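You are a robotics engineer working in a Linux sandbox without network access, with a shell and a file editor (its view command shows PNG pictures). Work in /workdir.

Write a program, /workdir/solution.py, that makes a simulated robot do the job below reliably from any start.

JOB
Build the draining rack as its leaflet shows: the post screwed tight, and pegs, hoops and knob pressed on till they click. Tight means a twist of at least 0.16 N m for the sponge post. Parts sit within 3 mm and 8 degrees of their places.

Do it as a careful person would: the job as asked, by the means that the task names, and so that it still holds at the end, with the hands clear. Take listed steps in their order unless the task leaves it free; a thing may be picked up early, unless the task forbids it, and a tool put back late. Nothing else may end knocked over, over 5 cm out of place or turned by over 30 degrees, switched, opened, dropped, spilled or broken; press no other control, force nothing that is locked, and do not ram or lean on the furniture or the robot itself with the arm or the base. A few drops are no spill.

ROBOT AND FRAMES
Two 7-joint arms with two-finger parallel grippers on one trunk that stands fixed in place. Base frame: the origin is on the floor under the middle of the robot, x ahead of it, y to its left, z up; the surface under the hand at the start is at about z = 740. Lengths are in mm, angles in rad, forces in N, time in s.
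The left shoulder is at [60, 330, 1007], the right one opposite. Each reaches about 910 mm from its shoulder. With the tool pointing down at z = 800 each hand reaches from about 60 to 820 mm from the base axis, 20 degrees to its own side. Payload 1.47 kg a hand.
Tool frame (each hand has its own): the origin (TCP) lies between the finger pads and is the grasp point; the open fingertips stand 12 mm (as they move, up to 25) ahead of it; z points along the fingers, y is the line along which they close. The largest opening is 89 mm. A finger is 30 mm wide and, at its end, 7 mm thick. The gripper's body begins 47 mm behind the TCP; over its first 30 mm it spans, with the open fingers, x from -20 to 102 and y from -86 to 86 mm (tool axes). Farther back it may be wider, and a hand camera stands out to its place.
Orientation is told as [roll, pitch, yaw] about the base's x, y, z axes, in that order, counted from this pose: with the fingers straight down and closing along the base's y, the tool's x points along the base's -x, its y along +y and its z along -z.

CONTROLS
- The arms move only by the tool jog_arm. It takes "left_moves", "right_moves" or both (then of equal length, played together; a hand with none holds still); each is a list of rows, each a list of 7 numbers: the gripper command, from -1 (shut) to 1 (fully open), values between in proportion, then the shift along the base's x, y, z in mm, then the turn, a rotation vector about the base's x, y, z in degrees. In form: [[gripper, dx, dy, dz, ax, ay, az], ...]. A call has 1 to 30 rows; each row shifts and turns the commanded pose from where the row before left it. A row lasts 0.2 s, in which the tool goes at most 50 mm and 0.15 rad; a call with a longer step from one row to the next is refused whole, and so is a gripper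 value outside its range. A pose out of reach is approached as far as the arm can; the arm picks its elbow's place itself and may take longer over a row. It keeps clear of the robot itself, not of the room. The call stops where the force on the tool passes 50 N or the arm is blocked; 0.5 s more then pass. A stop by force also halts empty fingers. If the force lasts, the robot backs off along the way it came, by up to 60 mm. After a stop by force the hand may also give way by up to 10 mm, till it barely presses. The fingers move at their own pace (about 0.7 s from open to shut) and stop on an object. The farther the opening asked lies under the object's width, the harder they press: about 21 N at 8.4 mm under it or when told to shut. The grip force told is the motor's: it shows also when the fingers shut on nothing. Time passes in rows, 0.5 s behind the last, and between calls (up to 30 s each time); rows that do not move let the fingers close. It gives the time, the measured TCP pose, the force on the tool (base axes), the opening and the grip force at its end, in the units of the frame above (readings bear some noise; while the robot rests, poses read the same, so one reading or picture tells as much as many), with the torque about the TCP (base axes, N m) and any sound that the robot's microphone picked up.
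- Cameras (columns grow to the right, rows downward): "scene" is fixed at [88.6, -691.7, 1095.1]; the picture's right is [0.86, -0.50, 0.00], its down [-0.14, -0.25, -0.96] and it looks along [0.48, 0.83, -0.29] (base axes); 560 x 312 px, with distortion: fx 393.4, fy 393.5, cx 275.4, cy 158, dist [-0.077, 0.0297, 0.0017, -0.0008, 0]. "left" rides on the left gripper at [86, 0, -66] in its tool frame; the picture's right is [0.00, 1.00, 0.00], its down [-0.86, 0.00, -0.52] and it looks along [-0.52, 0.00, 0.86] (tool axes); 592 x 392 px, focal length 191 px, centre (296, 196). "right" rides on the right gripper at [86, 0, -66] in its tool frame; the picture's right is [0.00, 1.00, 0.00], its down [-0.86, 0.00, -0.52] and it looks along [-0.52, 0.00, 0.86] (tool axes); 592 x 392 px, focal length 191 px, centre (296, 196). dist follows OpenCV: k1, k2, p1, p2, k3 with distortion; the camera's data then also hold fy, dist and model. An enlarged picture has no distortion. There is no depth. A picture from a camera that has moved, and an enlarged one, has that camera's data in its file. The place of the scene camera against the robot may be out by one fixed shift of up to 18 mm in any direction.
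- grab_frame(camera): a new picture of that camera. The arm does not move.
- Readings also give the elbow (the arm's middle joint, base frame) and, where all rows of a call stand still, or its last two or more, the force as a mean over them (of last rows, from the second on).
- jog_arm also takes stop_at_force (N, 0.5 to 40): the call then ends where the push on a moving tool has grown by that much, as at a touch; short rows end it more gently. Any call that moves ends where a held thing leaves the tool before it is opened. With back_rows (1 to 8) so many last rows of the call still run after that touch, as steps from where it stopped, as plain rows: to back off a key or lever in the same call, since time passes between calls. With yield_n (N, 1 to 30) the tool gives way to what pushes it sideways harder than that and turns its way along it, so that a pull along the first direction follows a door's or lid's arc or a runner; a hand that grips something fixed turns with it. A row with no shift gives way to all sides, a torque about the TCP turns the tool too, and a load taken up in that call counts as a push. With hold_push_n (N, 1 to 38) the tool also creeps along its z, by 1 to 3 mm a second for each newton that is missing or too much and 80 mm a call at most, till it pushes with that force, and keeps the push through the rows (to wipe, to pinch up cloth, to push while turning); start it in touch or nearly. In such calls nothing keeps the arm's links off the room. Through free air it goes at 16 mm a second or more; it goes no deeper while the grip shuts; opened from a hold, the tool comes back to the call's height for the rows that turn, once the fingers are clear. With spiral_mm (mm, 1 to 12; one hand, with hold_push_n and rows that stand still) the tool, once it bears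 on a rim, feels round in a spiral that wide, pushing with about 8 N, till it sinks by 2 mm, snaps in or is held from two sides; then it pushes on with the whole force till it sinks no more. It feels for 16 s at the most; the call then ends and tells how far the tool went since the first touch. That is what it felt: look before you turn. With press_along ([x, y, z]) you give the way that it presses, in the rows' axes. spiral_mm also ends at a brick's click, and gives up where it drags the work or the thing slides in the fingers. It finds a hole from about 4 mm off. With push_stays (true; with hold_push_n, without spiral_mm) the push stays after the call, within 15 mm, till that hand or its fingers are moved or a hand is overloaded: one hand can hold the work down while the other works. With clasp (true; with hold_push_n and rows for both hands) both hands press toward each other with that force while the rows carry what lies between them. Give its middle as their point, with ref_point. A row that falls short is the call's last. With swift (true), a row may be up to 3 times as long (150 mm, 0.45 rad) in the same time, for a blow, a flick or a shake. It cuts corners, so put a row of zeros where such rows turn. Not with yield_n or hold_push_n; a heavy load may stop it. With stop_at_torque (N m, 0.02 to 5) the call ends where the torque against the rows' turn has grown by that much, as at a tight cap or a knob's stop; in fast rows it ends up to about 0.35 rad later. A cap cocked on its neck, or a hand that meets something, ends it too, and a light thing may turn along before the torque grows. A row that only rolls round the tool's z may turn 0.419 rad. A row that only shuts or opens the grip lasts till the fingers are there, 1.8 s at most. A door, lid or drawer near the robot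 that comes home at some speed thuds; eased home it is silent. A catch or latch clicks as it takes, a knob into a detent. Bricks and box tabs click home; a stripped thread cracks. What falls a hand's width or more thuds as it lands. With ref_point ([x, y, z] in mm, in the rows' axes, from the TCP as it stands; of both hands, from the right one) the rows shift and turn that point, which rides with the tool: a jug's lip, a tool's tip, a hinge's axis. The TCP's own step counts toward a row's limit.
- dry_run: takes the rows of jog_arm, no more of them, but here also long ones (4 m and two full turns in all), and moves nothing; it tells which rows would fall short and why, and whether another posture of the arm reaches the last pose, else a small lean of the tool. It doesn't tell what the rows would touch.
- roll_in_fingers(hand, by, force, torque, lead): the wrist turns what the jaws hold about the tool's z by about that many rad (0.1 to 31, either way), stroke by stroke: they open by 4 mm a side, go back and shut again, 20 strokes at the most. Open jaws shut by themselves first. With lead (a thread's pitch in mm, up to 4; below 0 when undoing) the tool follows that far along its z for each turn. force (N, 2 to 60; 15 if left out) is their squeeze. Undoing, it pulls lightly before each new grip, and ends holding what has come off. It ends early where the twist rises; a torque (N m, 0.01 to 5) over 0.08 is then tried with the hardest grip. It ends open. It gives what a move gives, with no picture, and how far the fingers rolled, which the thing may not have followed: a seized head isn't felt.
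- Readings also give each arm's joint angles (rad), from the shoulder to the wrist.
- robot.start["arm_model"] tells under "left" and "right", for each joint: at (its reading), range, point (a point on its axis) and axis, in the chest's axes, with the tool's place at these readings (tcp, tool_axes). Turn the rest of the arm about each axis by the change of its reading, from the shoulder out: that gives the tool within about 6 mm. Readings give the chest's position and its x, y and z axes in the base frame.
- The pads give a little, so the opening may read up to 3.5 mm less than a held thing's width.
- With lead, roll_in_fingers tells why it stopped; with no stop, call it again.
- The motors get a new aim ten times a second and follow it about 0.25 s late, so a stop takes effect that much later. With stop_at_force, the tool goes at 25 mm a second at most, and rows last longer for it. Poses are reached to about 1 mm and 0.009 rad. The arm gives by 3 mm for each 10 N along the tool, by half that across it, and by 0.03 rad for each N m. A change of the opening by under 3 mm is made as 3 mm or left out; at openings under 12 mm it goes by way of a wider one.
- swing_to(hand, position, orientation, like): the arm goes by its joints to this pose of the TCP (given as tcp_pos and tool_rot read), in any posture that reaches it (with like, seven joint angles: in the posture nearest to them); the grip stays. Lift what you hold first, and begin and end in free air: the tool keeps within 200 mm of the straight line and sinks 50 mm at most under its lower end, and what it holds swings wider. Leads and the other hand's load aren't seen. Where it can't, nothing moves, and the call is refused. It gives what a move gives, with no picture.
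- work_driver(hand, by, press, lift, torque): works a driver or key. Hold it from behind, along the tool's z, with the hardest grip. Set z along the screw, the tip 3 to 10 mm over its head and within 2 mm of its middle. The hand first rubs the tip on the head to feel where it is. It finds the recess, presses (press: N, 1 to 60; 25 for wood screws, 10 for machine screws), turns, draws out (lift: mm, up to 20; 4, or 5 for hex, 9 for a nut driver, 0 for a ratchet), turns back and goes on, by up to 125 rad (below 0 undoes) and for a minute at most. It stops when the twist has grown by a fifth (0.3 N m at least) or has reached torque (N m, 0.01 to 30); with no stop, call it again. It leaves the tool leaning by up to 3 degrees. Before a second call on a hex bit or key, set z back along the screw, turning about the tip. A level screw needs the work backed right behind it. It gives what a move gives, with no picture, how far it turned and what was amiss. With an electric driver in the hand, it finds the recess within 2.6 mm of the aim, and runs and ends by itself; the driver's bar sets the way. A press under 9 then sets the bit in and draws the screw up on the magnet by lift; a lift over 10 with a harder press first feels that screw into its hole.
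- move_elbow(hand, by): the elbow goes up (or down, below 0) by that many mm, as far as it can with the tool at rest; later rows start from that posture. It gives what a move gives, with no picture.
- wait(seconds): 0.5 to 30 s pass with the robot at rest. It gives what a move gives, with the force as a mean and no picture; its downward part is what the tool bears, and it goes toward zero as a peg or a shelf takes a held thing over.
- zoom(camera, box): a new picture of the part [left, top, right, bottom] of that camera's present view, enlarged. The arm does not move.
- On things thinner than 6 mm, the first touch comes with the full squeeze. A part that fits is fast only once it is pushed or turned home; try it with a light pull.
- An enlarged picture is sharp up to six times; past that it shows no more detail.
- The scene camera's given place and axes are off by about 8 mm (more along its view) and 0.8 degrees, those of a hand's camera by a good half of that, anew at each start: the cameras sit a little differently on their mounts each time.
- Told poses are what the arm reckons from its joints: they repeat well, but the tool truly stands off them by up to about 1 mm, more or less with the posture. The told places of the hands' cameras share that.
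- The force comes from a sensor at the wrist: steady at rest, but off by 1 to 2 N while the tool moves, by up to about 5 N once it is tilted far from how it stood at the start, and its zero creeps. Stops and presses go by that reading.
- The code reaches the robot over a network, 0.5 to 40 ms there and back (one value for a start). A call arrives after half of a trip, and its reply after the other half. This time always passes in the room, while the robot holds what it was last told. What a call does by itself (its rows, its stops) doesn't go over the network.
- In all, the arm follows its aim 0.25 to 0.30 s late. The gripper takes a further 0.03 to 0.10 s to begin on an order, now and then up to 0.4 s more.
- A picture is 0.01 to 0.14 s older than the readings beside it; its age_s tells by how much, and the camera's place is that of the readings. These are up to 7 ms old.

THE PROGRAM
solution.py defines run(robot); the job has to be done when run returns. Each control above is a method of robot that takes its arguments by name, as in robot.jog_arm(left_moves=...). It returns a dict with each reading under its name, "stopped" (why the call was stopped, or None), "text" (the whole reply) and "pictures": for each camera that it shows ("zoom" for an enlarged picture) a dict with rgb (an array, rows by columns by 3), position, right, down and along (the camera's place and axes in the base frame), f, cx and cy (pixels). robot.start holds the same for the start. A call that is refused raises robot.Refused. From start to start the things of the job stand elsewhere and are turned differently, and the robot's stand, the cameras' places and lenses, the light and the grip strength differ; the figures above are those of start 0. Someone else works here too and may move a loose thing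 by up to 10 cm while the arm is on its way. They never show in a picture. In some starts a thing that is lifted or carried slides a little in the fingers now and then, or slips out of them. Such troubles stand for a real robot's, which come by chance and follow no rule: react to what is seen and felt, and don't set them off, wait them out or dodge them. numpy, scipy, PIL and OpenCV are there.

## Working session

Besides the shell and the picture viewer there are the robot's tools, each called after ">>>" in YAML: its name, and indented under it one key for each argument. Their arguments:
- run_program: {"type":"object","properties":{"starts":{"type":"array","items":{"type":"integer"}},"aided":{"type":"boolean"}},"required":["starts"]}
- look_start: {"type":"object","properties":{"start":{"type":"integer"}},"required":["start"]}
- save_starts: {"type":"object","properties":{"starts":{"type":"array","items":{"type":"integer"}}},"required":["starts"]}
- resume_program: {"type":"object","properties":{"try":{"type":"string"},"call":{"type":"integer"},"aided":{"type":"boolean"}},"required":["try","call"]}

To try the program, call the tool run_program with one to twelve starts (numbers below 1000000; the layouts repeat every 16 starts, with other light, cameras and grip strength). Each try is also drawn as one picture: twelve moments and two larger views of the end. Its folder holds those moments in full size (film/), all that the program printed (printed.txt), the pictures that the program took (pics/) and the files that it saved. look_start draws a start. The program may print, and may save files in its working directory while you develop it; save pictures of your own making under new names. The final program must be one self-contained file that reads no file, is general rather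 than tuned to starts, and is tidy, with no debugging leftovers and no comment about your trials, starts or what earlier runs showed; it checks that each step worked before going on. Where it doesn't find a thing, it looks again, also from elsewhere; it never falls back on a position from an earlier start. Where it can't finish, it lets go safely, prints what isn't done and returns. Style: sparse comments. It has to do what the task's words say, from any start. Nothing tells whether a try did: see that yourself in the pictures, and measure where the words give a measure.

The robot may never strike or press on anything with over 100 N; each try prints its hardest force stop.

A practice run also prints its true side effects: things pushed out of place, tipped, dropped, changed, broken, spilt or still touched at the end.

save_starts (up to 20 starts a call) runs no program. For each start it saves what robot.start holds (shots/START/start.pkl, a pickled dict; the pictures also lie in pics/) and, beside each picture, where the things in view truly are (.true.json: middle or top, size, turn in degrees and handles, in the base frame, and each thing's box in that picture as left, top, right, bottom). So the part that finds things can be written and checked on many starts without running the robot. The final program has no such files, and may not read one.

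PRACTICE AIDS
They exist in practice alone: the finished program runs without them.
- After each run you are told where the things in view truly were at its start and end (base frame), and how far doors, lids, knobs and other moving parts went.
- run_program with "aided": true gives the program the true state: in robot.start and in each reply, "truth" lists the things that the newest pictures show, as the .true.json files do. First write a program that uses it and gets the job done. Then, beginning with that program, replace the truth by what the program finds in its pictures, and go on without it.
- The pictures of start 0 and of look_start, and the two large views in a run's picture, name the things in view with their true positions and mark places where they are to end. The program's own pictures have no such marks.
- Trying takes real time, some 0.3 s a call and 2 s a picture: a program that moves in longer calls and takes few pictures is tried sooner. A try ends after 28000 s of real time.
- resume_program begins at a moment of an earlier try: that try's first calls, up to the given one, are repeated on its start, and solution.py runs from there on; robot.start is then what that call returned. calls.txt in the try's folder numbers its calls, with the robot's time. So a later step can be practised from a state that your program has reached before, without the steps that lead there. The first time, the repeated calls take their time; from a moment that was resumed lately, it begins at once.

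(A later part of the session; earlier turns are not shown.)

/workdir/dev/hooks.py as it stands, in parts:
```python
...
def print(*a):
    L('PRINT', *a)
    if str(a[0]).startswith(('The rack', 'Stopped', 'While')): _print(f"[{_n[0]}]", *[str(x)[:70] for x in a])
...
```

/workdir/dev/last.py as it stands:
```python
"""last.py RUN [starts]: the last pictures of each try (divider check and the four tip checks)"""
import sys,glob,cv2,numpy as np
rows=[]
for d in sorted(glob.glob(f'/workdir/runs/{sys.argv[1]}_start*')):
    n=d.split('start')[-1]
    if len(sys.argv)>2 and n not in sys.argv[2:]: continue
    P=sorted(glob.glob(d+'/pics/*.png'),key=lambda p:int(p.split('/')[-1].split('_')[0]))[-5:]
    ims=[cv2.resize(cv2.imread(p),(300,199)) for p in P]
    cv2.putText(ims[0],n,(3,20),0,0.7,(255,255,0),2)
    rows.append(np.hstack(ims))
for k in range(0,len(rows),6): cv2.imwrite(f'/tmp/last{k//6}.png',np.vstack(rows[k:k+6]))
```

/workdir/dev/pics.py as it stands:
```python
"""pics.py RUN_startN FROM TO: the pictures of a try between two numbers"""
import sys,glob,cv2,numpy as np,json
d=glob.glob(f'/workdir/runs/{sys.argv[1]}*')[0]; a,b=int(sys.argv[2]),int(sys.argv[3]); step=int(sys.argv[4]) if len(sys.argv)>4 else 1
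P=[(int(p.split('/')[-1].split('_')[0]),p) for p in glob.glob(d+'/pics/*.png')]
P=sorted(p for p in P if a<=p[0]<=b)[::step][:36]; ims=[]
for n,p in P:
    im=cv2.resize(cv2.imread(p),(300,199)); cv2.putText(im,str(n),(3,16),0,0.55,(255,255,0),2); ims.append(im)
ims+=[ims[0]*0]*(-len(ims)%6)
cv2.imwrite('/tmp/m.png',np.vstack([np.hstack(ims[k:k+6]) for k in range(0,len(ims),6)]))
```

>>> run_program:
  starts: [143,148,149,150,151,152,153,154,155,156,157,158]

```text
start 143: the program ran to its end; ended at 1106 s after 1159 calls; force stops 0; side effects: none; picture: runs/047_start143/film.png
truly, at the start (base frame, mm): draining rack base middle [661.0, -2.0, 752.0], turned -88.0 degrees; peg tip middle [439.0, 144.0, 750.0], turned 79.0 degrees; peg tip middle [477.0, -33.0, 750.0], turned 2.0 degrees; peg tip middle [516.0, 328.0, 750.0], turned -14.0 degrees; peg tip middle [541.0, -181.0, 750.0], turned -119.0 degrees; cutlery beaker middle [725.0, -218.0, 780.0], turned -53.0 degrees; cutlery divider middle [522.0, -289.0, 788.0], turned 172.0 degrees; sponge dish middle [609.0, -258.0, 747.0], turned 162.0 degrees; brush hanger middle [691.0, -338.0, 747.0], turned 172.0 degrees; plate hoop middle [778.0, 321.0, 779.0], turned -86.0 degrees; plate hoop middle [809.0, 276.0, 779.0], turned -87.0 degrees; plate hoop middle [687.0, 241.0, 779.0], turned -102.0 degrees; plate hoop middle [701.0, 183.0, 779.0], turned -98.0 degrees; cup peg middle [509.0, 250.0, 750.0], turned 141.0 degrees; cup peg middle [450.0, 339.0, 750.0], turned 127.0 degrees; cup peg middle [592.0, 220.0, 750.0], turned -168.0 degrees
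truly, at the end (base frame, mm): draining rack base middle [661.0, -2.0, 752.0], turned -88.0 degrees; peg tip middle [718.0, -22.0, 833.0], turned 94.0 degrees; peg tip middle [716.0, 24.0, 833.0], turned -12.0 degrees; peg tip middle [714.0, 70.0, 833.0], turned -101.0 degrees; cutlery beaker middle [627.0, -100.0, 792.0], turned -81.0 degrees; cutlery divider middle [626.0, -100.0, 804.0], turned -177.0 degrees; sponge dish middle [714.0, -96.0, 810.0], turned 30.0 degrees; brush hanger middle [715.0, -97.0, 851.0], turned 153.0 degrees; plate hoop middle [632.0, 79.0, 791.0], turned -88.0 degrees; plate hoop middle [634.0, 11.0, 791.0], turned -88.0 degrees; plate hoop middle [630.0, 113.0, 791.0], turned -88.0 degrees; plate hoop middle [633.0, 45.0, 791.0], turned -87.0 degrees; cup peg middle [712.0, 116.0, 793.0], turned -174.0 degrees; cup peg middle [714.0, 70.0, 793.0], turned -175.0 degrees; cup peg middle [716.0, 24.0, 793.0], turned -152.0 degrees; cup peg middle [718.0, -22.0, 793.0], turned -158.0 degrees
peg tip: the fingers did not shut on the peg tip
The rack is built.

start 148: the program ran to its end; ended at 881 s after 886 calls; force stops 0; side effects: none; picture: runs/047_start148/film.png
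truly, at the start (base frame, mm): draining rack base middle [663.0, 52.0, 752.0], turned -91.0 degrees; peg tip middle [476.0, 333.0, 750.0], turned -84.0 degrees; peg tip middle [490.0, 295.0, 750.0], turned -85.0 degrees; peg tip middle [537.0, 182.0, 750.0], turned -70.0 degrees; peg tip middle [540.0, 126.0, 750.0], turned 163.0 degrees; cutlery beaker middle [587.0, -174.0, 780.0], turned -17.0 degrees; cutlery divider middle [824.0, -227.0, 788.0], turned 155.0 degrees; sponge dish middle [477.0, 35.0, 747.0], turned -127.0 degrees; brush hanger middle [500.0, -116.0, 747.0], turned 91.0 degrees; plate hoop middle [725.0, 369.0, 779.0], turned -94.0 degrees; plate hoop middle [703.0, 327.0, 779.0], turned -91.0 degrees; plate hoop middle [587.0, 229.0, 779.0], turned -84.0 degrees; plate hoop middle [709.0, 262.0, 779.0], turned -89.0 degrees; cup peg middle [565.0, 318.0, 750.0], turned -19.0 degrees; cup peg middle [548.0, 397.0, 750.0], turned 140.0 degrees; cup peg middle [453.0, 164.0, 750.0], turned -98.0 degrees
truly, at the end (base frame, mm): draining rack base middle [643.0, 37.0, 752.0], turned -96.0 degrees; peg tip middle [696.0, 10.0, 833.0], turned -30.0 degrees; peg tip middle [701.0, 55.0, 833.0], turned -61.0 degrees; peg tip middle [705.0, 101.0, 833.0], turned -149.0 degrees; peg tip middle [710.0, 147.0, 833.0], turned 157.0 degrees; cutlery beaker middle [596.0, -55.0, 792.0], turned -23.0 degrees; cutlery divider middle [596.0, -55.0, 804.0], turned 175.0 degrees; sponge dish middle [683.0, -63.0, 810.0], turned -117.0 degrees; brush hanger middle [683.0, -64.0, 851.0], turned 85.0 degrees; plate hoop middle [622.0, 88.0, 791.0], turned -95.0 degrees; plate hoop middle [628.0, 155.0, 791.0], turned -95.0 degrees; plate hoop middle [618.0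, 54.0, 791.0], turned -96.0 degrees; plate hoop middle [625.0, 122.0, 791.0], turned -96.0 degrees; cup peg middle [705.0, 101.0, 793.0], turned -159.0 degrees; cup peg middle [696.0, 10.0, 793.0], turned 179.0 degrees; cup peg middle [710.0, 147.0, 793.0], turned -160.0 degrees
The rack is built.

start 149: the program ran to its end; ended at 1073 s after 1118 calls; force stops 0; side effects: none; picture: runs/047_start149/film.png
truly, at the start (base frame, mm): draining rack base middle [577.0, -150.0, 752.0], turned -90.0 degrees; peg tip middle [786.0, 126.0, 750.0], turned 107.0 degrees; peg tip middle [564.0, 158.0, 750.0], turned -16.0 degrees; peg tip middle [488.0, -393.0, 750.0], turned -6.0 degrees; peg tip middle [484.0, 50.0, 750.0], turned 179.0 degrees; cutlery beaker middle [748.0, -450.0, 780.0], turned -60.0 degrees; cutlery divider middle [409.0, -407.0, 788.0], turned 89.0 degrees; sponge dish middle [593.0, -383.0, 747.0], turned 60.0 degrees; brush hanger middle [369.0, -269.0, 747.0], turned 82.0 degrees; plate hoop middle [605.0, 203.0, 779.0], turned -88.0 degrees; plate hoop middle [646.0, 144.0, 779.0], turned -75.0 degrees; plate hoop middle [626.0, 87.0, 779.0], turned -78.0 degrees; plate hoop middle [621.0, 21.0, 779.0], turned -92.0 degrees; cup peg middle [389.0, 25.0, 750.0], turned -117.0 degrees; cup peg middle [408.0, 148.0, 750.0], turned -166.0 degrees; cup peg middle [412.0, -182.0, 750.0], turned -174.0 degrees
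truly, at the end (base frame, mm): draining rack base middle [577.0, -151.0, 752.0], turned -90.0 degrees; peg tip middle [634.0, -128.0, 833.0], turned 75.0 degrees; peg tip middle [633.0, -174.0, 833.0], turned -107.0 degrees; peg tip middle [634.0, -81.0, 833.0], turned 114.0 degrees; peg tip middle [635.0, -35.0, 833.0], turned 163.0 degrees; cutlery beaker middle [539.0, -246.0, 792.0], turned -135.0 degrees; cutlery divider middle [540.0, -246.0, 804.0], turned 180.0 degrees; sponge dish middle [627.0, -247.0, 810.0], turned 54.0 degrees; brush hanger middle [627.0, -246.0, 851.0], turned 90.0 degrees; plate hoop middle [551.0, -137.0, 791.0], turned -90.0 degrees; plate hoop middle [551.0, -69.0, 791.0], turned -90.0 degrees; plate hoop middle [552.0, -35.0, 791.0], turned -90.0 degrees; plate hoop middle [551.0, -103.0, 791.0], turned -90.0 degrees; cup peg middle [634.0, -35.0, 793.0], turned -140.0 degrees; cup peg middle [634.0, -81.0, 793.0], turned -139.0 degrees; cup peg middle [633.0, -127.0, 793.0], turned -56.0 degrees
cup peg: the cup peg has slipped out of the fingers
cup peg: the cup peg has slipped out of the fingers
cup peg: the cup peg has shifted between the fingers
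cup peg: the cup peg has slipped out of the fingers
The rack is built.

start 150: the program ran to its end; ended at 820 s after 858 calls; force stops 0; side effects: none; picture: runs/047_start150/film.png
truly, at the start (base frame, mm): draining rack base middle [634.0, -36.0, 752.0], turned -89.0 degrees; peg tip middle [489.0, -112.0, 750.0], turned -97.0 degrees; peg tip middle [413.0, -70.0, 750.0], turned 79.0 degrees; peg tip middle [470.0, 245.0, 750.0], turned -149.0 degrees; peg tip middle [389.0, 162.0, 750.0], turned -105.0 degrees; cutlery beaker middle [636.0, -311.0, 780.0], turned -178.0 degrees; cutlery divider middle [418.0, -274.0, 788.0], turned 167.0 degrees; sponge dish middle [767.0, -302.0, 747.0], turned 26.0 degrees; brush hanger middle [497.0, -30.0, 747.0], turned 14.0 degrees; plate hoop middle [764.0, 252.0, 779.0], turned -108.0 degrees; plate hoop middle [625.0, 261.0, 779.0], turned -120.0 degrees; plate hoop middle [666.0, 184.0, 779.0], turned -86.0 degrees; plate hoop middle [640.0, 143.0, 779.0], turned -84.0 degrees; cup peg middle [517.0, 347.0, 750.0], turned 66.0 degrees; cup peg middle [474.0, 167.0, 750.0], turned -139.0 degrees; cup peg middle [469.0, 60.0, 750.0], turned 150.0 degrees
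truly, at the end (base frame, mm): draining rack base middle [634.0, -36.0, 752.0], turned -89.0 degrees; peg tip middle [688.0, 81.0, 833.0], turned -95.0 degrees; peg tip middle [689.0, 35.0, 833.0], turned 35.0 degrees; peg tip middle [690.0, -12.0, 833.0], turned 167.0 degrees; peg tip middle [691.0, -58.0, 833.0], turned -165.0 degrees; cutlery beaker middle [598.0, -133.0, 792.0], turned -148.0 degrees; cutlery divider middle [599.0, -134.0, 804.0], turned -178.0 degrees; sponge dish middle [686.0, -132.0, 810.0], turned 27.0 degrees; brush hanger middle [686.0, -131.0, 851.0], turned 31.0 degrees; plate hoop middle [608.0, -23.0, 791.0], turned -89.0 degrees; plate hoop middle [607.0, 11.0, 791.0], turned -89.0 degrees; plate hoop middle [606.0, 79.0, 791.0], turned -89.0 degrees; plate hoop middle [606.0, 45.0, 791.0], turned -89.0 degrees; cup peg middle [690.0, -57.0, 793.0], turned -173.0 degrees; cup peg middle [688.0, 81.0, 793.0], turned -94.0 degrees; cup peg middle [690.0, -11.0, 793.0], turned -176.0 degrees
The rack is built.

start 151: the program ran to its end; ended at 884 s after 929 calls; force stops 0; side effects: none; picture: runs/047_start151/film.png
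truly, at the start (base frame, mm): draining rack base middle [727.0, -100.0, 752.0], turned -90.0 degrees; peg tip middle [477.0, 59.0, 750.0], turned -177.0 degrees; peg tip middle [538.0, -144.0, 750.0], turned 0.0 degrees; peg tip middle [499.0, -238.0, 750.0], turned 108.0 degrees; peg tip middle [662.0, 88.0, 750.0], turned 152.0 degrees; cutlery beaker middle [709.0, -405.0, 780.0], turned 32.0 degrees; cutlery divider middle [805.0, -390.0, 788.0], turned 133.0 degrees; sponge dish middle [581.0, -276.0, 747.0], turned -56.0 degrees; brush hanger middle [497.0, 6.0, 747.0], turned 7.0 degrees; plate hoop middle [723.0, 244.0, 779.0], turned -56.0 degrees; plate hoop middle [763.0, 182.0, 779.0], turned -89.0 degrees; plate hoop middle [716.0, 133.0, 779.0], turned -90.0 degrees; plate hoop middle [758.0, 75.0, 779.0], turned -97.0 degrees; cup peg middle [538.0, 85.0, 750.0], turned 165.0 degrees; cup peg middle [609.0, 168.0, 750.0], turned -22.0 degrees; cup peg middle [514.0, 313.0, 750.0], turned -169.0 degrees
truly, at the end (base frame, mm): draining rack base middle [694.0, -114.0, 752.0], turned -100.0 degrees; peg tip middle [762.0, -55.0, 833.0], turned -113.0 degrees; peg tip middle [770.0, -11.0, 833.0], turned -26.0 degrees; peg tip middle [753.0, -101.0, 833.0], turned 82.0 degrees; peg tip middle [745.0, -146.0, 833.0], turned 157.0 degrees; cutlery beaker middle [640.0, -202.0, 792.0], turned 53.0 degrees; sponge dish middle [726.0, -218.0, 810.0], turned -5.0 degrees; brush hanger middle [726.0, -217.0, 851.0], turned 19.0 degrees; plate hoop middle [677.0, -62.0, 791.0], turned -100.0 degrees; plate hoop middle [683.0, -29.0, 791.0], turned -100.0 degrees; plate hoop middle [689.0, 4.0, 791.0], turned -100.0 degrees; plate hoop middle [671.0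, -96.0, 791.0], turned -100.0 degrees; cup peg middle [762.0, -55.0, 793.0], turned -164.0 degrees; cup peg middle [745.0, -146.0, 793.0], turned -179.0 degrees; cup peg middle [770.0, -10.0, 793.0], turned -171.0 degrees; cup peg middle [754.0, -101.0, 793.0], turned -164.0 degrees
The rack is built.

start 152: the program ran to its end; ended at 989 s after 947 calls; force stops 0; side effects: none; picture: runs/047_start152/film.png
truly, at the start (base frame, mm): draining rack base middle [655.0, -48.0, 752.0], turned 93.0 degrees; peg tip middle [544.0, 214.0, 750.0], turned -69.0 degrees; peg tip middle [573.0, 340.0, 750.0], turned 94.0 degrees; peg tip middle [434.0, -275.0, 750.0], turned 84.0 degrees; peg tip middle [470.0, 244.0, 750.0], turned -152.0 degrees; cutlery beaker middle [586.0, -255.0, 780.0], turned -112.0 degrees; cutlery divider middle [834.0, -347.0, 788.0], turned 78.0 degrees; sponge dish middle [487.0, -176.0, 747.0], turned -86.0 degrees; brush hanger middle [494.0, -31.0, 747.0], turned 104.0 degrees; plate hoop middle [781.0, 290.0, 779.0], turned -112.0 degrees; plate hoop middle [651.0, 269.0, 779.0], turned -63.0 degrees; plate hoop middle [594.0, 142.0, 779.0], turned -84.0 degrees; plate hoop middle [706.0, 179.0, 779.0], turned -99.0 degrees; cup peg middle [483.0, 166.0, 750.0], turned 150.0 degrees; cup peg middle [822.0, 209.0, 750.0], turned 12.0 degrees; cup peg middle [480.0, 59.0, 750.0], turned -126.0 degrees
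truly, at the end (base frame, mm): draining rack base middle [655.0, -47.0, 752.0], turned 93.0 degrees; peg tip middle [601.0, -74.0, 833.0], turned -98.0 degrees; peg tip middle [599.0, -29.0, 833.0], turned 67.0 degrees; peg tip middle [605.0, -166.0, 833.0], turned 124.0 degrees; peg tip middle [604.0, -120.0, 833.0], turned -178.0 degrees; cutlery beaker middle [689.0, 51.0, 792.0], turned -109.0 degrees; cutlery divider middle [689.0, 50.0, 804.0], turned 92.0 degrees; sponge dish middle [600.0, 46.0, 810.0], turned -68.0 degrees; brush hanger middle [601.0, 46.0, 851.0], turned 152.0 degrees; plate hoop middle [687.0, -162.0, 791.0], turned -87.0 degrees; plate hoop middle [682.0, -60.0, 791.0], turned -87.0 degrees; plate hoop middle [685.0, -128.0, 791.0], turned -87.0 degrees; plate hoop middle [684.0, -94.0, 791.0], turned -87.0 degrees; cup peg middle [603.0, -120.0, 793.0], turned 157.0 degrees; cup peg middle [598.0, -28.0, 793.0], turned 157.0 degrees; cup peg middle [605.0, -166.0, 793.0], turned 134.0 degrees
peg tip: there is no room for the hand
The rack is built.

start 153: the program ran to its end; ended at 991 s after 986 calls; force stops 0; side effects: none; picture: runs/047_start153/film.png
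truly, at the start (base frame, mm): draining rack base middle [591.0, -95.0, 752.0], turned -88.0 degrees; peg tip middle [740.0, 175.0, 750.0], turned 18.0 degrees; peg tip middle [457.0, 27.0, 750.0], turned -116.0 degrees; peg tip middle [462.0, -177.0, 750.0], turned -170.0 degrees; peg tip middle [468.0, -25.0, 750.0], turned 146.0 degrees; cutlery beaker middle [451.0, -304.0, 780.0], turned 161.0 degrees; cutlery divider middle [386.0, -191.0, 788.0], turned -165.0 degrees; sponge dish middle [508.0, -416.0, 747.0], turned -30.0 degrees; brush hanger middle [357.0, -325.0, 747.0], turned 75.0 degrees; plate hoop middle [560.0, 260.0, 779.0], turned -76.0 degrees; plate hoop middle [610.0, 191.0, 779.0], turned -67.0 degrees; plate hoop middle [500.0, 117.0, 779.0], turned -95.0 degrees; plate hoop middle [631.0, 114.0, 779.0], turned -111.0 degrees; cup peg middle [385.0, 343.0, 750.0], turned -178.0 degrees; cup peg middle [343.0, 126.0, 750.0], turned -135.0 degrees; cup peg middle [364.0, 41.0, 750.0], turned -150.0 degrees
truly, at the end (base frame, mm): draining rack base middle [591.0, -95.0, 752.0], turned -89.0 degrees; peg tip middle [648.0, -116.0, 833.0], turned 20.0 degrees; peg tip middle [645.0, 22.0, 833.0], turned -101.0 degrees; peg tip middle [646.0, -70.0, 833.0], turned -33.0 degrees; peg tip middle [646.0, -24.0, 833.0], turned 148.0 degrees; cutlery beaker middle [555.0, -191.0, 792.0], turned 133.0 degrees; cutlery divider middle [555.0, -192.0, 804.0], turned -179.0 degrees; sponge dish middle [643.0, -190.0, 810.0], turned -44.0 degrees; brush hanger middle [643.0, -190.0, 851.0], turned 31.0 degrees; plate hoop middle [564.0, -82.0, 791.0], turned -89.0 degrees; plate hoop middle [562.0, 20.0, 791.0], turned -89.0 degrees; plate hoop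 middle [563.0, -14.0, 791.0], turned -88.0 degrees; plate hoop middle [563.0, -48.0, 791.0], turned -88.0 degrees; cup peg middle [644.0, 22.0, 793.0], turned -167.0 degrees; cup peg middle [647.0, -116.0, 793.0], turned -152.0 degrees; cup peg middle [646.0, -70.0, 793.0], turned -158.0 degrees
cup peg: the cup peg has slipped out of the fingers
sponge post: the sponge post has slipped out of the fingers
The rack is built.

start 154: the program ran to its end; ended at 979 s after 1044 calls; force stops 0; side effects: none; picture: runs/047_start154/film.png
truly, at the start (base frame, mm): draining rack base middle [677.0, 50.0, 752.0], turned -90.0 degrees; peg tip middle [614.0, 335.0, 750.0], turned -92.0 degrees; peg tip middle [495.0, 179.0, 750.0], turned -105.0 degrees; peg tip middle [485.0, 320.0, 750.0], turned -54.0 degrees; peg tip middle [509.0, -93.0, 750.0], turned -46.0 degrees; cutlery beaker middle [718.0, -244.0, 780.0], turned -140.0 degrees; cutlery divider middle [814.0, -228.0, 788.0], turned -78.0 degrees; sponge dish middle [476.0, 18.0, 747.0], turned 75.0 degrees; brush hanger middle [731.0, -145.0, 747.0], turned -98.0 degrees; plate hoop middle [740.0, 388.0, 779.0], turned -95.0 degrees; plate hoop middle [790.0, 328.0, 779.0], turned -101.0 degrees; plate hoop middle [662.0, 282.0, 779.0], turned -95.0 degrees; plate hoop middle [607.0, 228.0, 779.0], turned -78.0 degrees; cup peg middle [519.0, 422.0, 750.0], turned -169.0 degrees; cup peg middle [499.0, 244.0, 750.0], turned -147.0 degrees; cup peg middle [508.0, 128.0, 750.0], turned -132.0 degrees
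truly, at the end (base frame, mm): draining rack base middle [652.0, 32.0, 752.0], turned -97.0 degrees; peg tip middle [711.0, 49.0, 833.0], turned -85.0 degrees; peg tip middle [722.0, 140.0, 833.0], turned -143.0 degrees; peg tip middle [704.0, 3.0, 833.0], turned -16.0 degrees; peg tip middle [716.0, 94.0, 833.0], turned -40.0 degrees; cutlery beaker middle [602.0, -58.0, 792.0], turned -146.0 degrees; cutlery divider middle [603.0, -59.0, 804.0], turned -96.0 degrees; sponge dish middle [689.0, -69.0, 810.0], turned 128.0 degrees; brush hanger middle [689.0, -70.0, 851.0], turned 142.0 degrees; plate hoop middle [628.0, 50.0, 791.0], turned -97.0 degrees; plate hoop middle [632.0, 83.0, 791.0], turned -98.0 degrees; plate hoop middle [641.0, 151.0, 791.0], turned -97.0 degrees; plate hoop middle [637.0, 117.0, 791.0], turned -97.0 degrees; cup peg middle [722.0, 140.0, 793.0], turned -117.0 degrees; cup peg middle [704.0, 3.0, 793.0], turned -169.0 degrees; cup peg middle [711.0, 49.0, 793.0], turned -154.0 degrees
The rack is built.

start 155: the program ran to its end; ended at 1100 s after 1097 calls; force stops 0; side effects: none; picture: runs/047_start155/film.png
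truly, at the start (base frame, mm): draining rack base middle [677.0, 0.0, 752.0], turned -90.0 degrees; peg tip middle [452.0, 96.0, 750.0], turned -174.0 degrees; peg tip middle [519.0, 374.0, 750.0], turned 16.0 degrees; peg tip middle [451.0, -129.0, 750.0], turned 162.0 degrees; peg tip middle [520.0, 304.0, 750.0], turned 93.0 degrees; cutlery beaker middle [722.0, -204.0, 780.0], turned -166.0 degrees; cutlery divider middle [520.0, -303.0, 788.0], turned 50.0 degrees; sponge dish middle [592.0, -198.0, 747.0], turned -75.0 degrees; brush hanger middle [475.0, -221.0, 747.0], turned 22.0 degrees; plate hoop middle [709.0, 347.0, 779.0], turned -98.0 degrees; plate hoop middle [625.0, 286.0, 779.0], turned -85.0 degrees; plate hoop middle [796.0, 246.0, 779.0], turned -70.0 degrees; plate hoop middle [670.0, 226.0, 779.0], turned -91.0 degrees; cup peg middle [547.0, 212.0, 750.0], turned -172.0 degrees; cup peg middle [513.0, -50.0, 750.0], turned -76.0 degrees; cup peg middle [511.0, 109.0, 750.0], turned -145.0 degrees
truly, at the end (base frame, mm): draining rack base middle [659.0, -12.0, 752.0], turned -95.0 degrees; peg tip middle [721.0, 53.0, 833.0], turned 177.0 degrees; peg tip middle [713.0, -39.0, 833.0], turned 40.0 degrees; peg tip middle [725.0, 99.0, 833.0], turned 157.0 degrees; peg tip middle [717.0, 7.0, 833.0], turned -15.0 degrees; cutlery beaker middle [614.0, -104.0, 792.0], turned -171.0 degrees; cutlery divider middle [614.0, -103.0, 804.0], turned 85.0 degrees; sponge dish middle [701.0, -112.0, 810.0], turned -110.0 degrees; brush hanger middle [701.0, -111.0, 851.0], turned 85.0 degrees; plate hoop middle [643.0, 106.0, 791.0], turned -95.0 degrees; plate hoop middle [638.0, 38.0, 791.0], turned -95.0 degrees; plate hoop middle [635.0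, 5.0, 791.0], turned -95.0 degrees; plate hoop middle [641.0, 72.0, 791.0], turned -95.0 degrees; cup peg middle [717.0, 7.0, 793.0], turned 169.0 degrees; cup peg middle [713.0, -39.0, 793.0], turned -158.0 degrees; cup peg middle [721.0, 53.0, 793.0], turned -129.0 degrees
cup peg: the cup peg has slipped out of the fingers
sponge post: the right hand did not get through (it fell short)
sponge post: the right hand did not get through (it fell short)
sponge post: the cutlery beaker was in the way
The rack is built.

start 156: the program ran to its end; ended at 937 s after 943 calls; force stops 0; side effects: none; picture: runs/047_start156/film.png
truly, at the start (base frame, mm): draining rack base middle [602.0, -103.0, 752.0], turned -85.0 degrees; peg tip middle [471.0, -110.0, 750.0], turned 104.0 degrees; peg tip middle [763.0, 238.0, 750.0], turned -160.0 degrees; peg tip middle [397.0, 154.0, 750.0], turned 133.0 degrees; peg tip middle [502.0, 70.0, 750.0], turned -6.0 degrees; cutlery beaker middle [752.0, -360.0, 780.0], turned 7.0 degrees; cutlery divider middle [670.0, -352.0, 788.0], turned 87.0 degrees; sponge dish middle [592.0, -389.0, 747.0], turned -88.0 degrees; brush hanger middle [480.0, -399.0, 747.0], turned 99.0 degrees; plate hoop middle [654.0, 225.0, 779.0], turned -98.0 degrees; plate hoop middle [613.0, 180.0, 779.0], turned -86.0 degrees; plate hoop middle [625.0, 131.0, 779.0], turned -76.0 degrees; plate hoop middle [578.0, 78.0, 779.0], turned -98.0 degrees; cup peg middle [474.0, 312.0, 750.0], turned 53.0 degrees; cup peg middle [506.0, 173.0, 750.0], turned -134.0 degrees; cup peg middle [815.0, 164.0, 750.0], turned 179.0 degrees
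truly, at the end (base frame, mm): draining rack base middle [602.0, -103.0, 752.0], turned -85.0 degrees; peg tip middle [648.0, 17.0, 833.0], turned 169.0 degrees; peg tip middle [659.0, -121.0, 833.0], turned 145.0 degrees; peg tip middle [653.0, -29.0, 833.0], turned 122.0 degrees; peg tip middle [656.0, -75.0, 833.0], turned -91.0 degrees; cutlery beaker middle [573.0, -202.0, 792.0], turned 27.0 degrees; cutlery divider middle [574.0, -202.0, 804.0], turned 95.0 degrees; sponge dish middle [661.0, -195.0, 810.0], turned 157.0 degrees; brush hanger middle [661.0, -195.0, 851.0], turned 95.0 degrees; plate hoop middle [575.0, -92.0, 791.0], turned -85.0 degrees; plate hoop middle [569.0, -24.0, 791.0], turned -85.0 degrees; plate hoop middle [572.0, -58.0, 791.0], turned -85.0 degrees; plate hoop middle [566.0, 10.0, 791.0], turned -85.0 degrees; cup peg middle [656.0, -75.0, 793.0], turned -126.0 degrees; cup peg middle [648.0, 17.0, 793.0], turned -144.0 degrees; cup peg middle [660.0, -120.0, 793.0], turned 62.0 degrees
sponge post: the sponge post has shifted between the fingers
The rack is built.

start 157: the program ran to its end; ended at 878 s after 906 calls; force stops 0; side effects: none; picture: runs/047_start157/film.png
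truly, at the start (base frame, mm): draining rack base middle [677.0, -157.0, 752.0], turned -91.0 degrees; peg tip middle [436.0, 161.0, 750.0], turned -89.0 degrees; peg tip middle [504.0, 64.0, 750.0], turned 25.0 degrees; peg tip middle [549.0, 177.0, 750.0], turned 159.0 degrees; peg tip middle [439.0, 81.0, 750.0], turned -113.0 degrees; cutlery beaker middle [508.0, -324.0, 780.0], turned 12.0 degrees; cutlery divider middle [506.0, -430.0, 788.0], turned -136.0 degrees; sponge dish middle [665.0, -438.0, 747.0], turned -140.0 degrees; brush hanger middle [456.0, -239.0, 747.0], turned -129.0 degrees; plate hoop middle [748.0, 190.0, 779.0], turned -68.0 degrees; plate hoop middle [641.0, 179.0, 779.0], turned -109.0 degrees; plate hoop middle [701.0, 95.0, 779.0], turned -99.0 degrees; plate hoop middle [710.0, 27.0, 779.0], turned -99.0 degrees; cup peg middle [515.0, -99.0, 750.0], turned 131.0 degrees; cup peg middle [524.0, 0.0, 750.0], turned -133.0 degrees; cup peg middle [564.0, 123.0, 750.0], turned -126.0 degrees
truly, at the end (base frame, mm): draining rack base middle [678.0, -158.0, 752.0], turned -90.0 degrees; peg tip middle [735.0, -134.0, 833.0], turned -44.0 degrees; peg tip middle [735.0, -88.0, 833.0], turned 22.0 degrees; peg tip middle [735.0, -180.0, 833.0], turned 157.0 degrees; peg tip middle [735.0, -43.0, 833.0], turned -172.0 degrees; cutlery beaker middle [640.0, -254.0, 792.0], turned 26.0 degrees; cutlery divider middle [641.0, -254.0, 804.0], turned -179.0 degrees; sponge dish middle [728.0, -255.0, 810.0], turned -139.0 degrees; brush hanger middle [728.0, -254.0, 851.0], turned -92.0 degrees; plate hoop middle [652.0, -110.0, 791.0], turned -91.0 degrees; plate hoop middle [652.0, -144.0, 791.0], turned -90.0 degrees; plate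 hoop middle [653.0, -42.0, 791.0], turned -90.0 degrees; plate hoop middle [653.0, -76.0, 791.0], turned -91.0 degrees; cup peg middle [735.0, -88.0, 793.0], turned -178.0 degrees; cup peg middle [735.0, -42.0, 793.0], turned -177.0 degrees; cup peg middle [734.0, -180.0, 793.0], turned 168.0 degrees
sponge dish: the sponge dish has slipped out of the fingers
The rack is built.

start 158: the program ran to its end; ended at 1898 s after 1570 calls; force stops 0; side effects: none; picture: runs/047_start158/film.png
truly, at the start (base frame, mm): draining rack base middle [627.0, -50.0, 752.0], turned -90.0 degrees; peg tip middle [488.0, -38.0, 750.0], turned -22.0 degrees; peg tip middle [414.0, 342.0, 750.0], turned -12.0 degrees; peg tip middle [433.0, -40.0, 750.0], turned 92.0 degrees; peg tip middle [390.0, -18.0, 750.0], turned 139.0 degrees; cutlery beaker middle [672.0, -293.0, 780.0], turned -80.0 degrees; cutlery divider middle [760.0, -369.0, 788.0], turned -47.0 degrees; sponge dish middle [434.0, -121.0, 747.0], turned 62.0 degrees; brush hanger middle [547.0, -333.0, 747.0], turned -7.0 degrees; plate hoop middle [644.0, 300.0, 779.0], turned -108.0 degrees; plate hoop middle [650.0, 229.0, 779.0], turned -98.0 degrees; plate hoop middle [534.0, 215.0, 779.0], turned -114.0 degrees; plate hoop middle [672.0, 176.0, 779.0], turned -92.0 degrees; cup peg middle [504.0, 124.0, 750.0], turned -135.0 degrees; cup peg middle [439.0, 252.0, 750.0], turned -111.0 degrees; cup peg middle [534.0, 309.0, 750.0], turned 119.0 degrees
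truly, at the end (base frame, mm): draining rack base middle [577.0, -53.0, 752.0], turned -95.0 degrees; peg tip middle [644.0, 58.0, 833.0], turned -11.0 degrees; peg tip middle [414.0, 342.0, 750.0], turned -12.0 degrees; peg tip middle [646.0, -60.0, 761.0], turned 175.0 degrees; peg tip middle [372.0, -95.0, 750.0], turned 128.0 degrees; cutlery beaker middle [672.0, -293.0, 780.0], turned -80.0 degrees; cutlery divider middle [760.0, -369.0, 788.0], turned -47.0 degrees; sponge dish middle [434.0, -121.0, 747.0], turned 62.0 degrees; brush hanger middle [547.0, -333.0, 747.0], turned -7.0 degrees; plate hoop middle [644.0, 300.0, 779.0], turned -108.0 degrees; plate hoop middle [650.0, 229.0, 779.0], turned -98.0 degrees; plate hoop middle [534.0, 215.0, 779.0], turned -114.0 degrees; plate hoop middle [672.0, 176.0, 779.0], turned -92.0 degrees; cup peg middle [644.0, 58.0, 793.0], turned -174.0 degrees; cup peg middle [632.0, -79.0, 793.0], turned -114.0 degrees; cup peg middle [635.0, -35.0, 793.0], turned -69.0 degrees
cup peg: the cup peg has slipped out of the fingers
peg tip: the fingers did not shut on the peg tip
peg tip: the peg tip has slipped out of the fingers
peg tip: no peg tip is within reach
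peg tip: no peg tip is within reach
peg tip: no peg tip is within reach
peg tip: no peg tip is within reach
peg tip: no peg tip is within reach
peg tip: the peg tip is nowhere to be seen
peg tip: the peg tip is nowhere to be seen
peg tip: the peg tip is nowhere to be seen
peg tip: the peg tip is nowhere to be seen
peg tip: the peg tip is nowhere to be seen
Stopped: the peg tip could not be fitted. Not done: peg tip, peg tip, peg tip, plate hoop, plate hoop, plate hoop, plate hoop, sponge post, sponge dish, brush hanger, knob, cutlery beaker, cutlery divider
```

```bash
cd /workdir && md5sum solution.py runs/047_start158/solution.py && cp solution.py dev/final_v3.py && python3 dev/last.py 047 && python3 dev/pics.py 047_start158 230 900 3; grep -n "open(\|pickle\|truth\|start [0-9]" solution.py; grep -c "print(" solution.py
```

```text
84473d42c7921d5f21f7fb8db4f283ee  solution.py
84473d42c7921d5f21f7fb8db4f283ee  runs/047_start158/solution.py
4
```

View /tmp/last0.png

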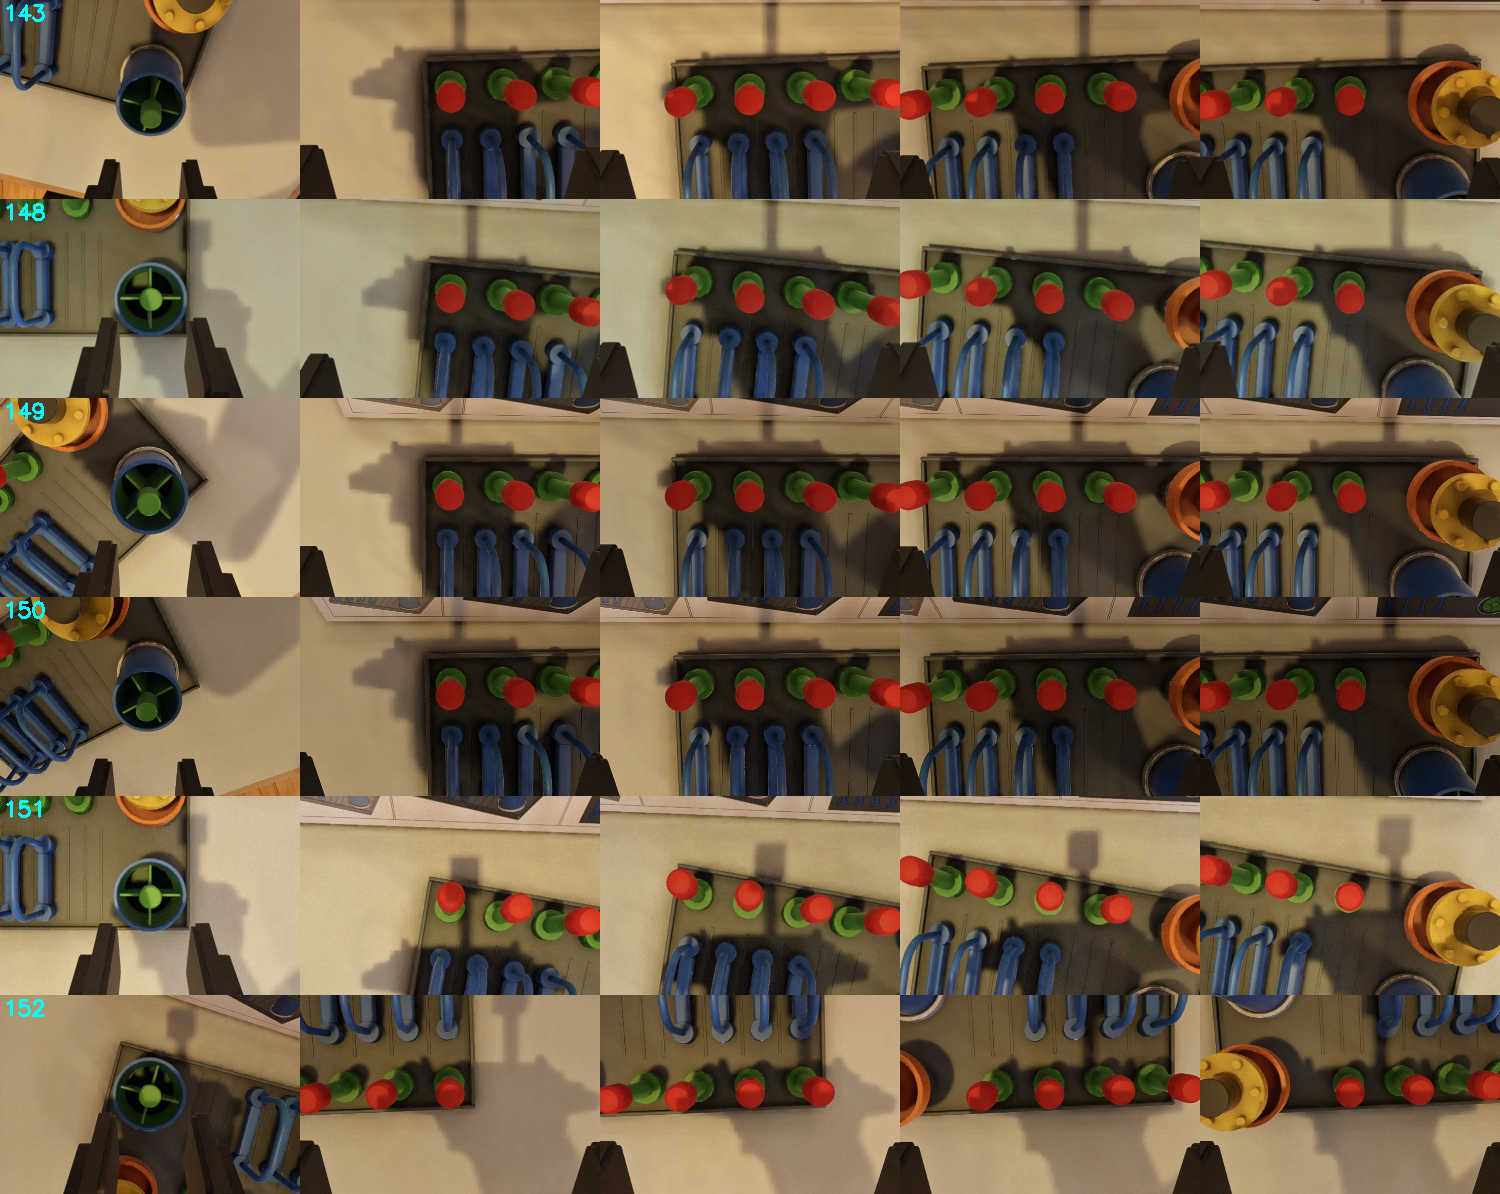

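View /tmp/last1.png

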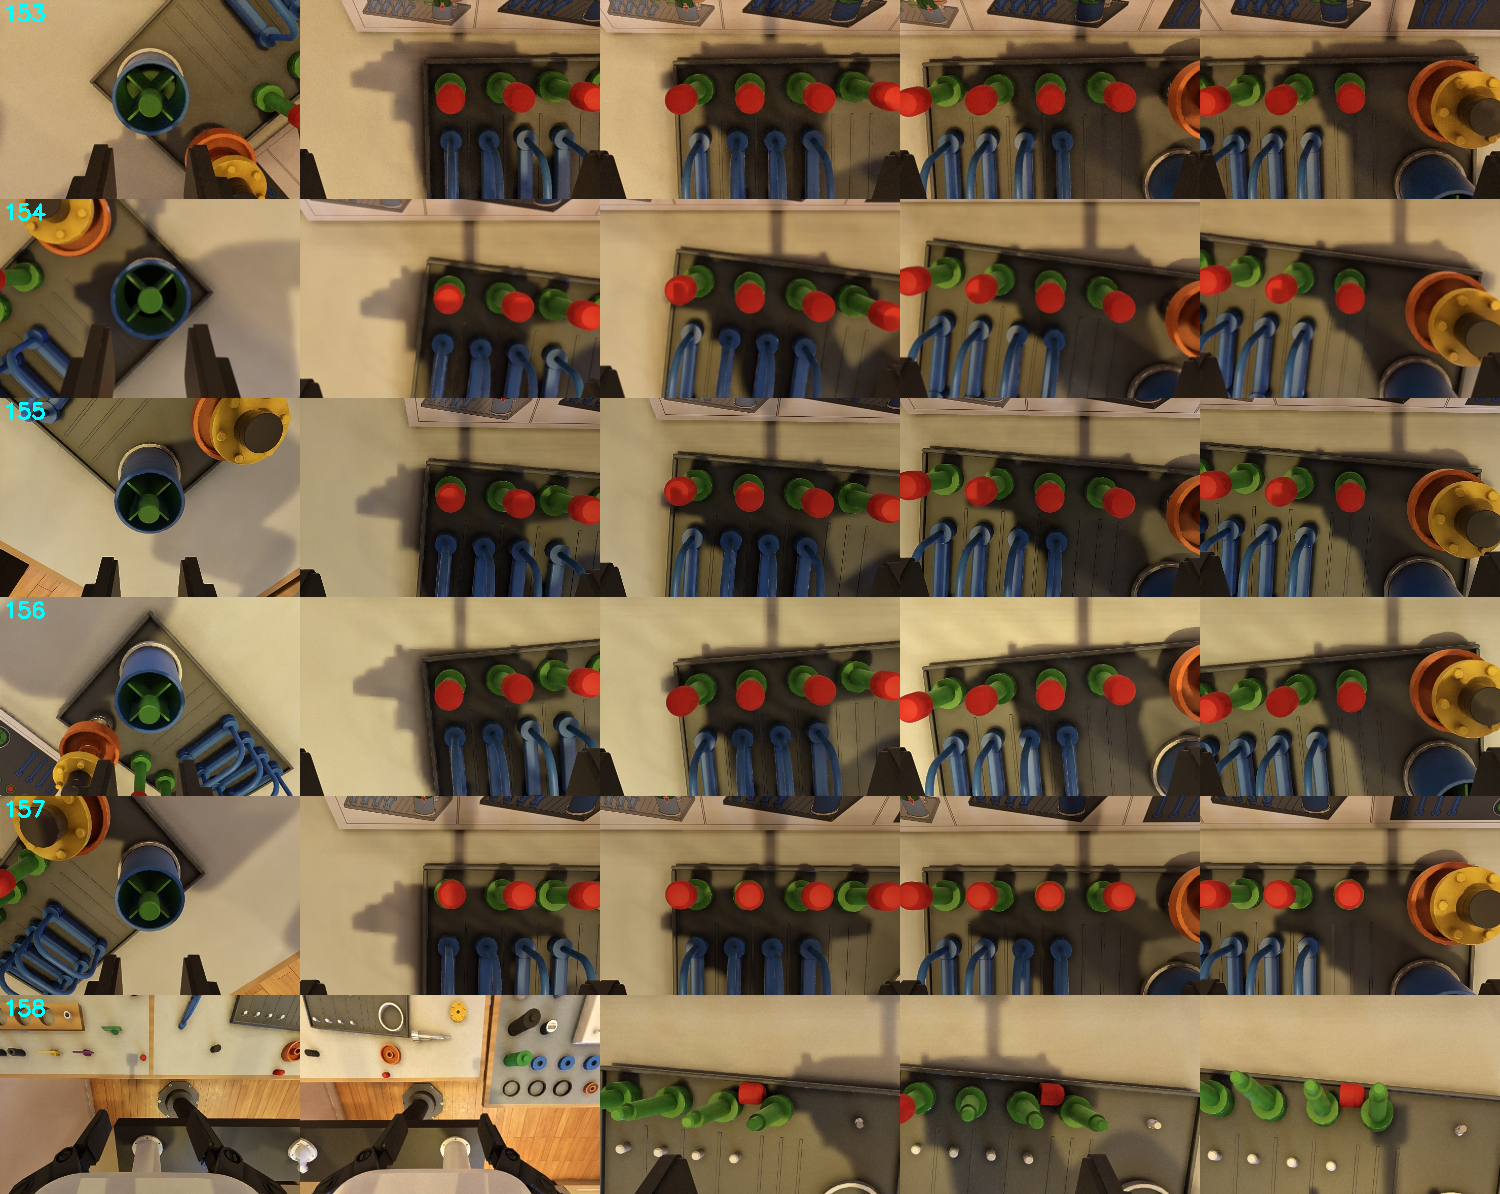

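View /tmp/m.png

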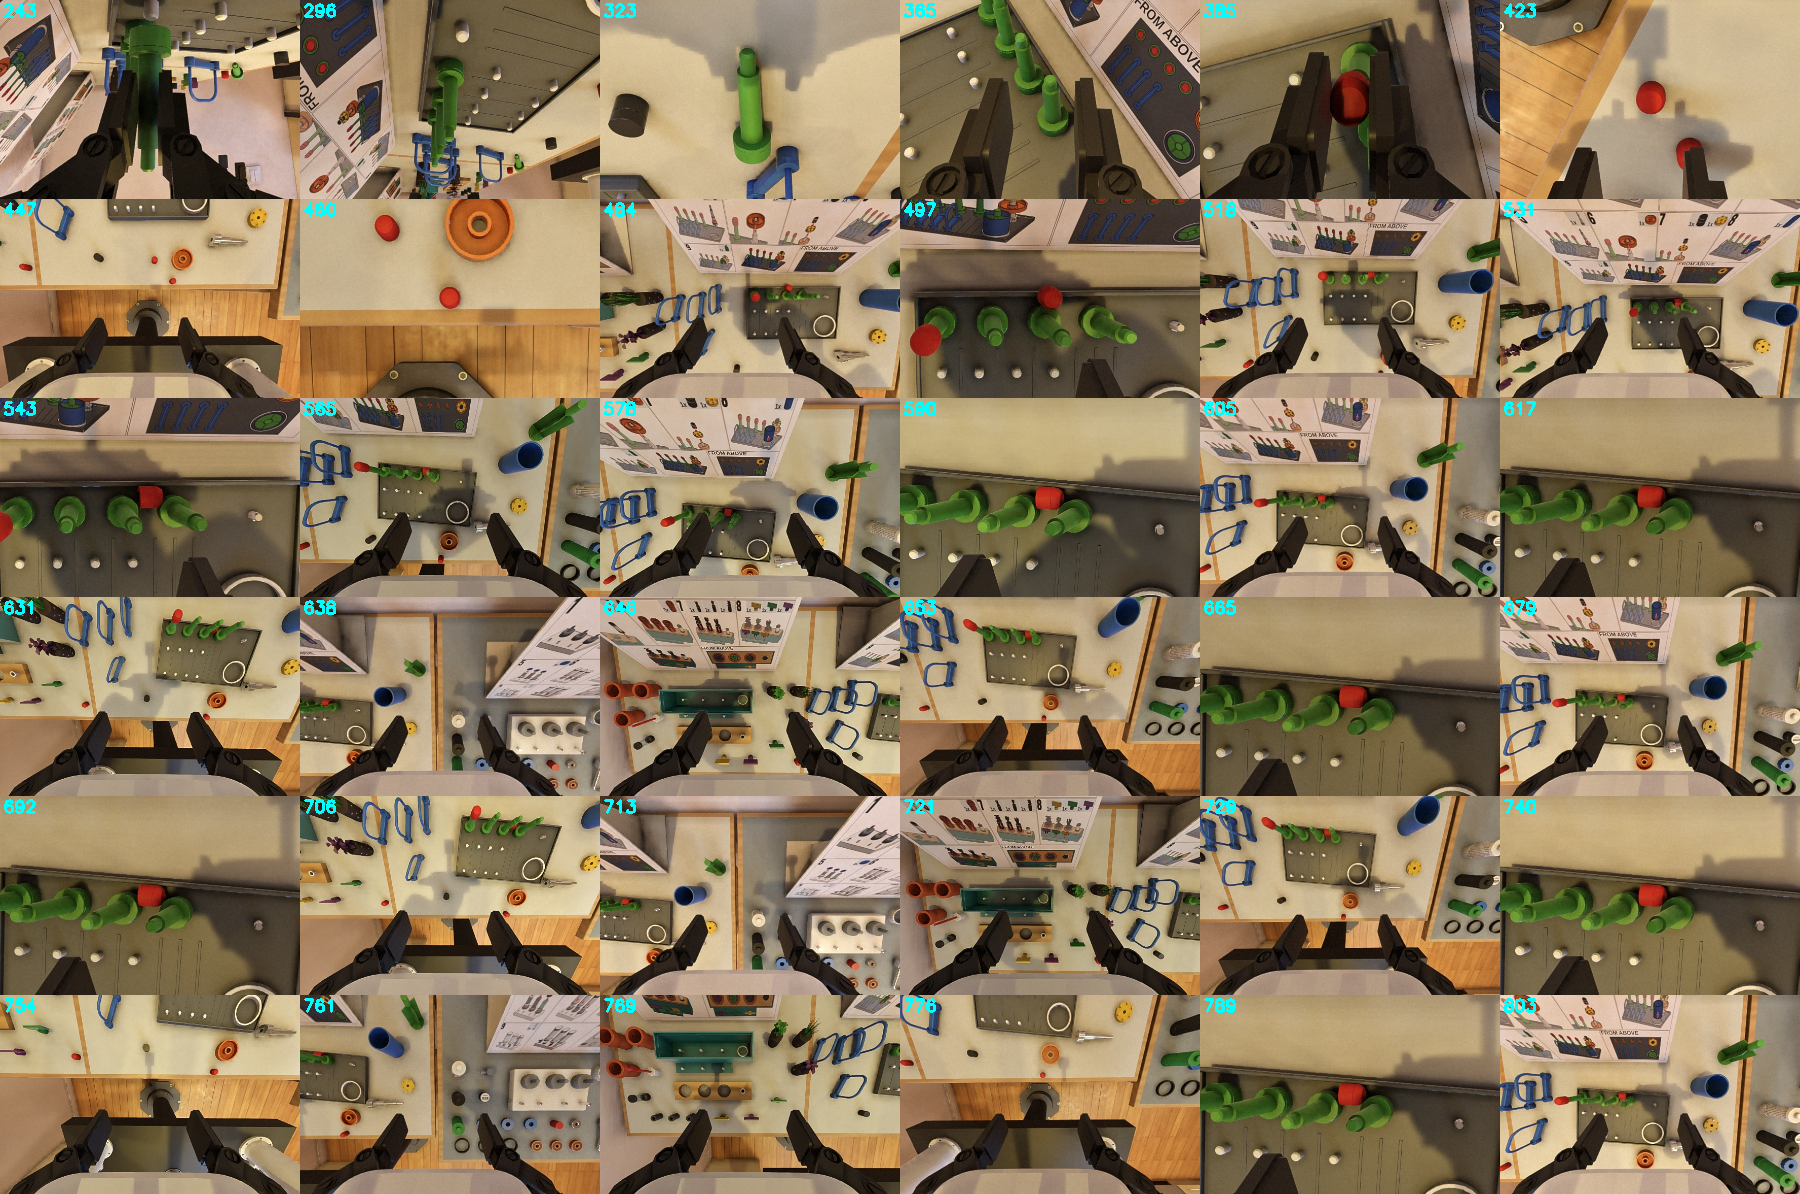

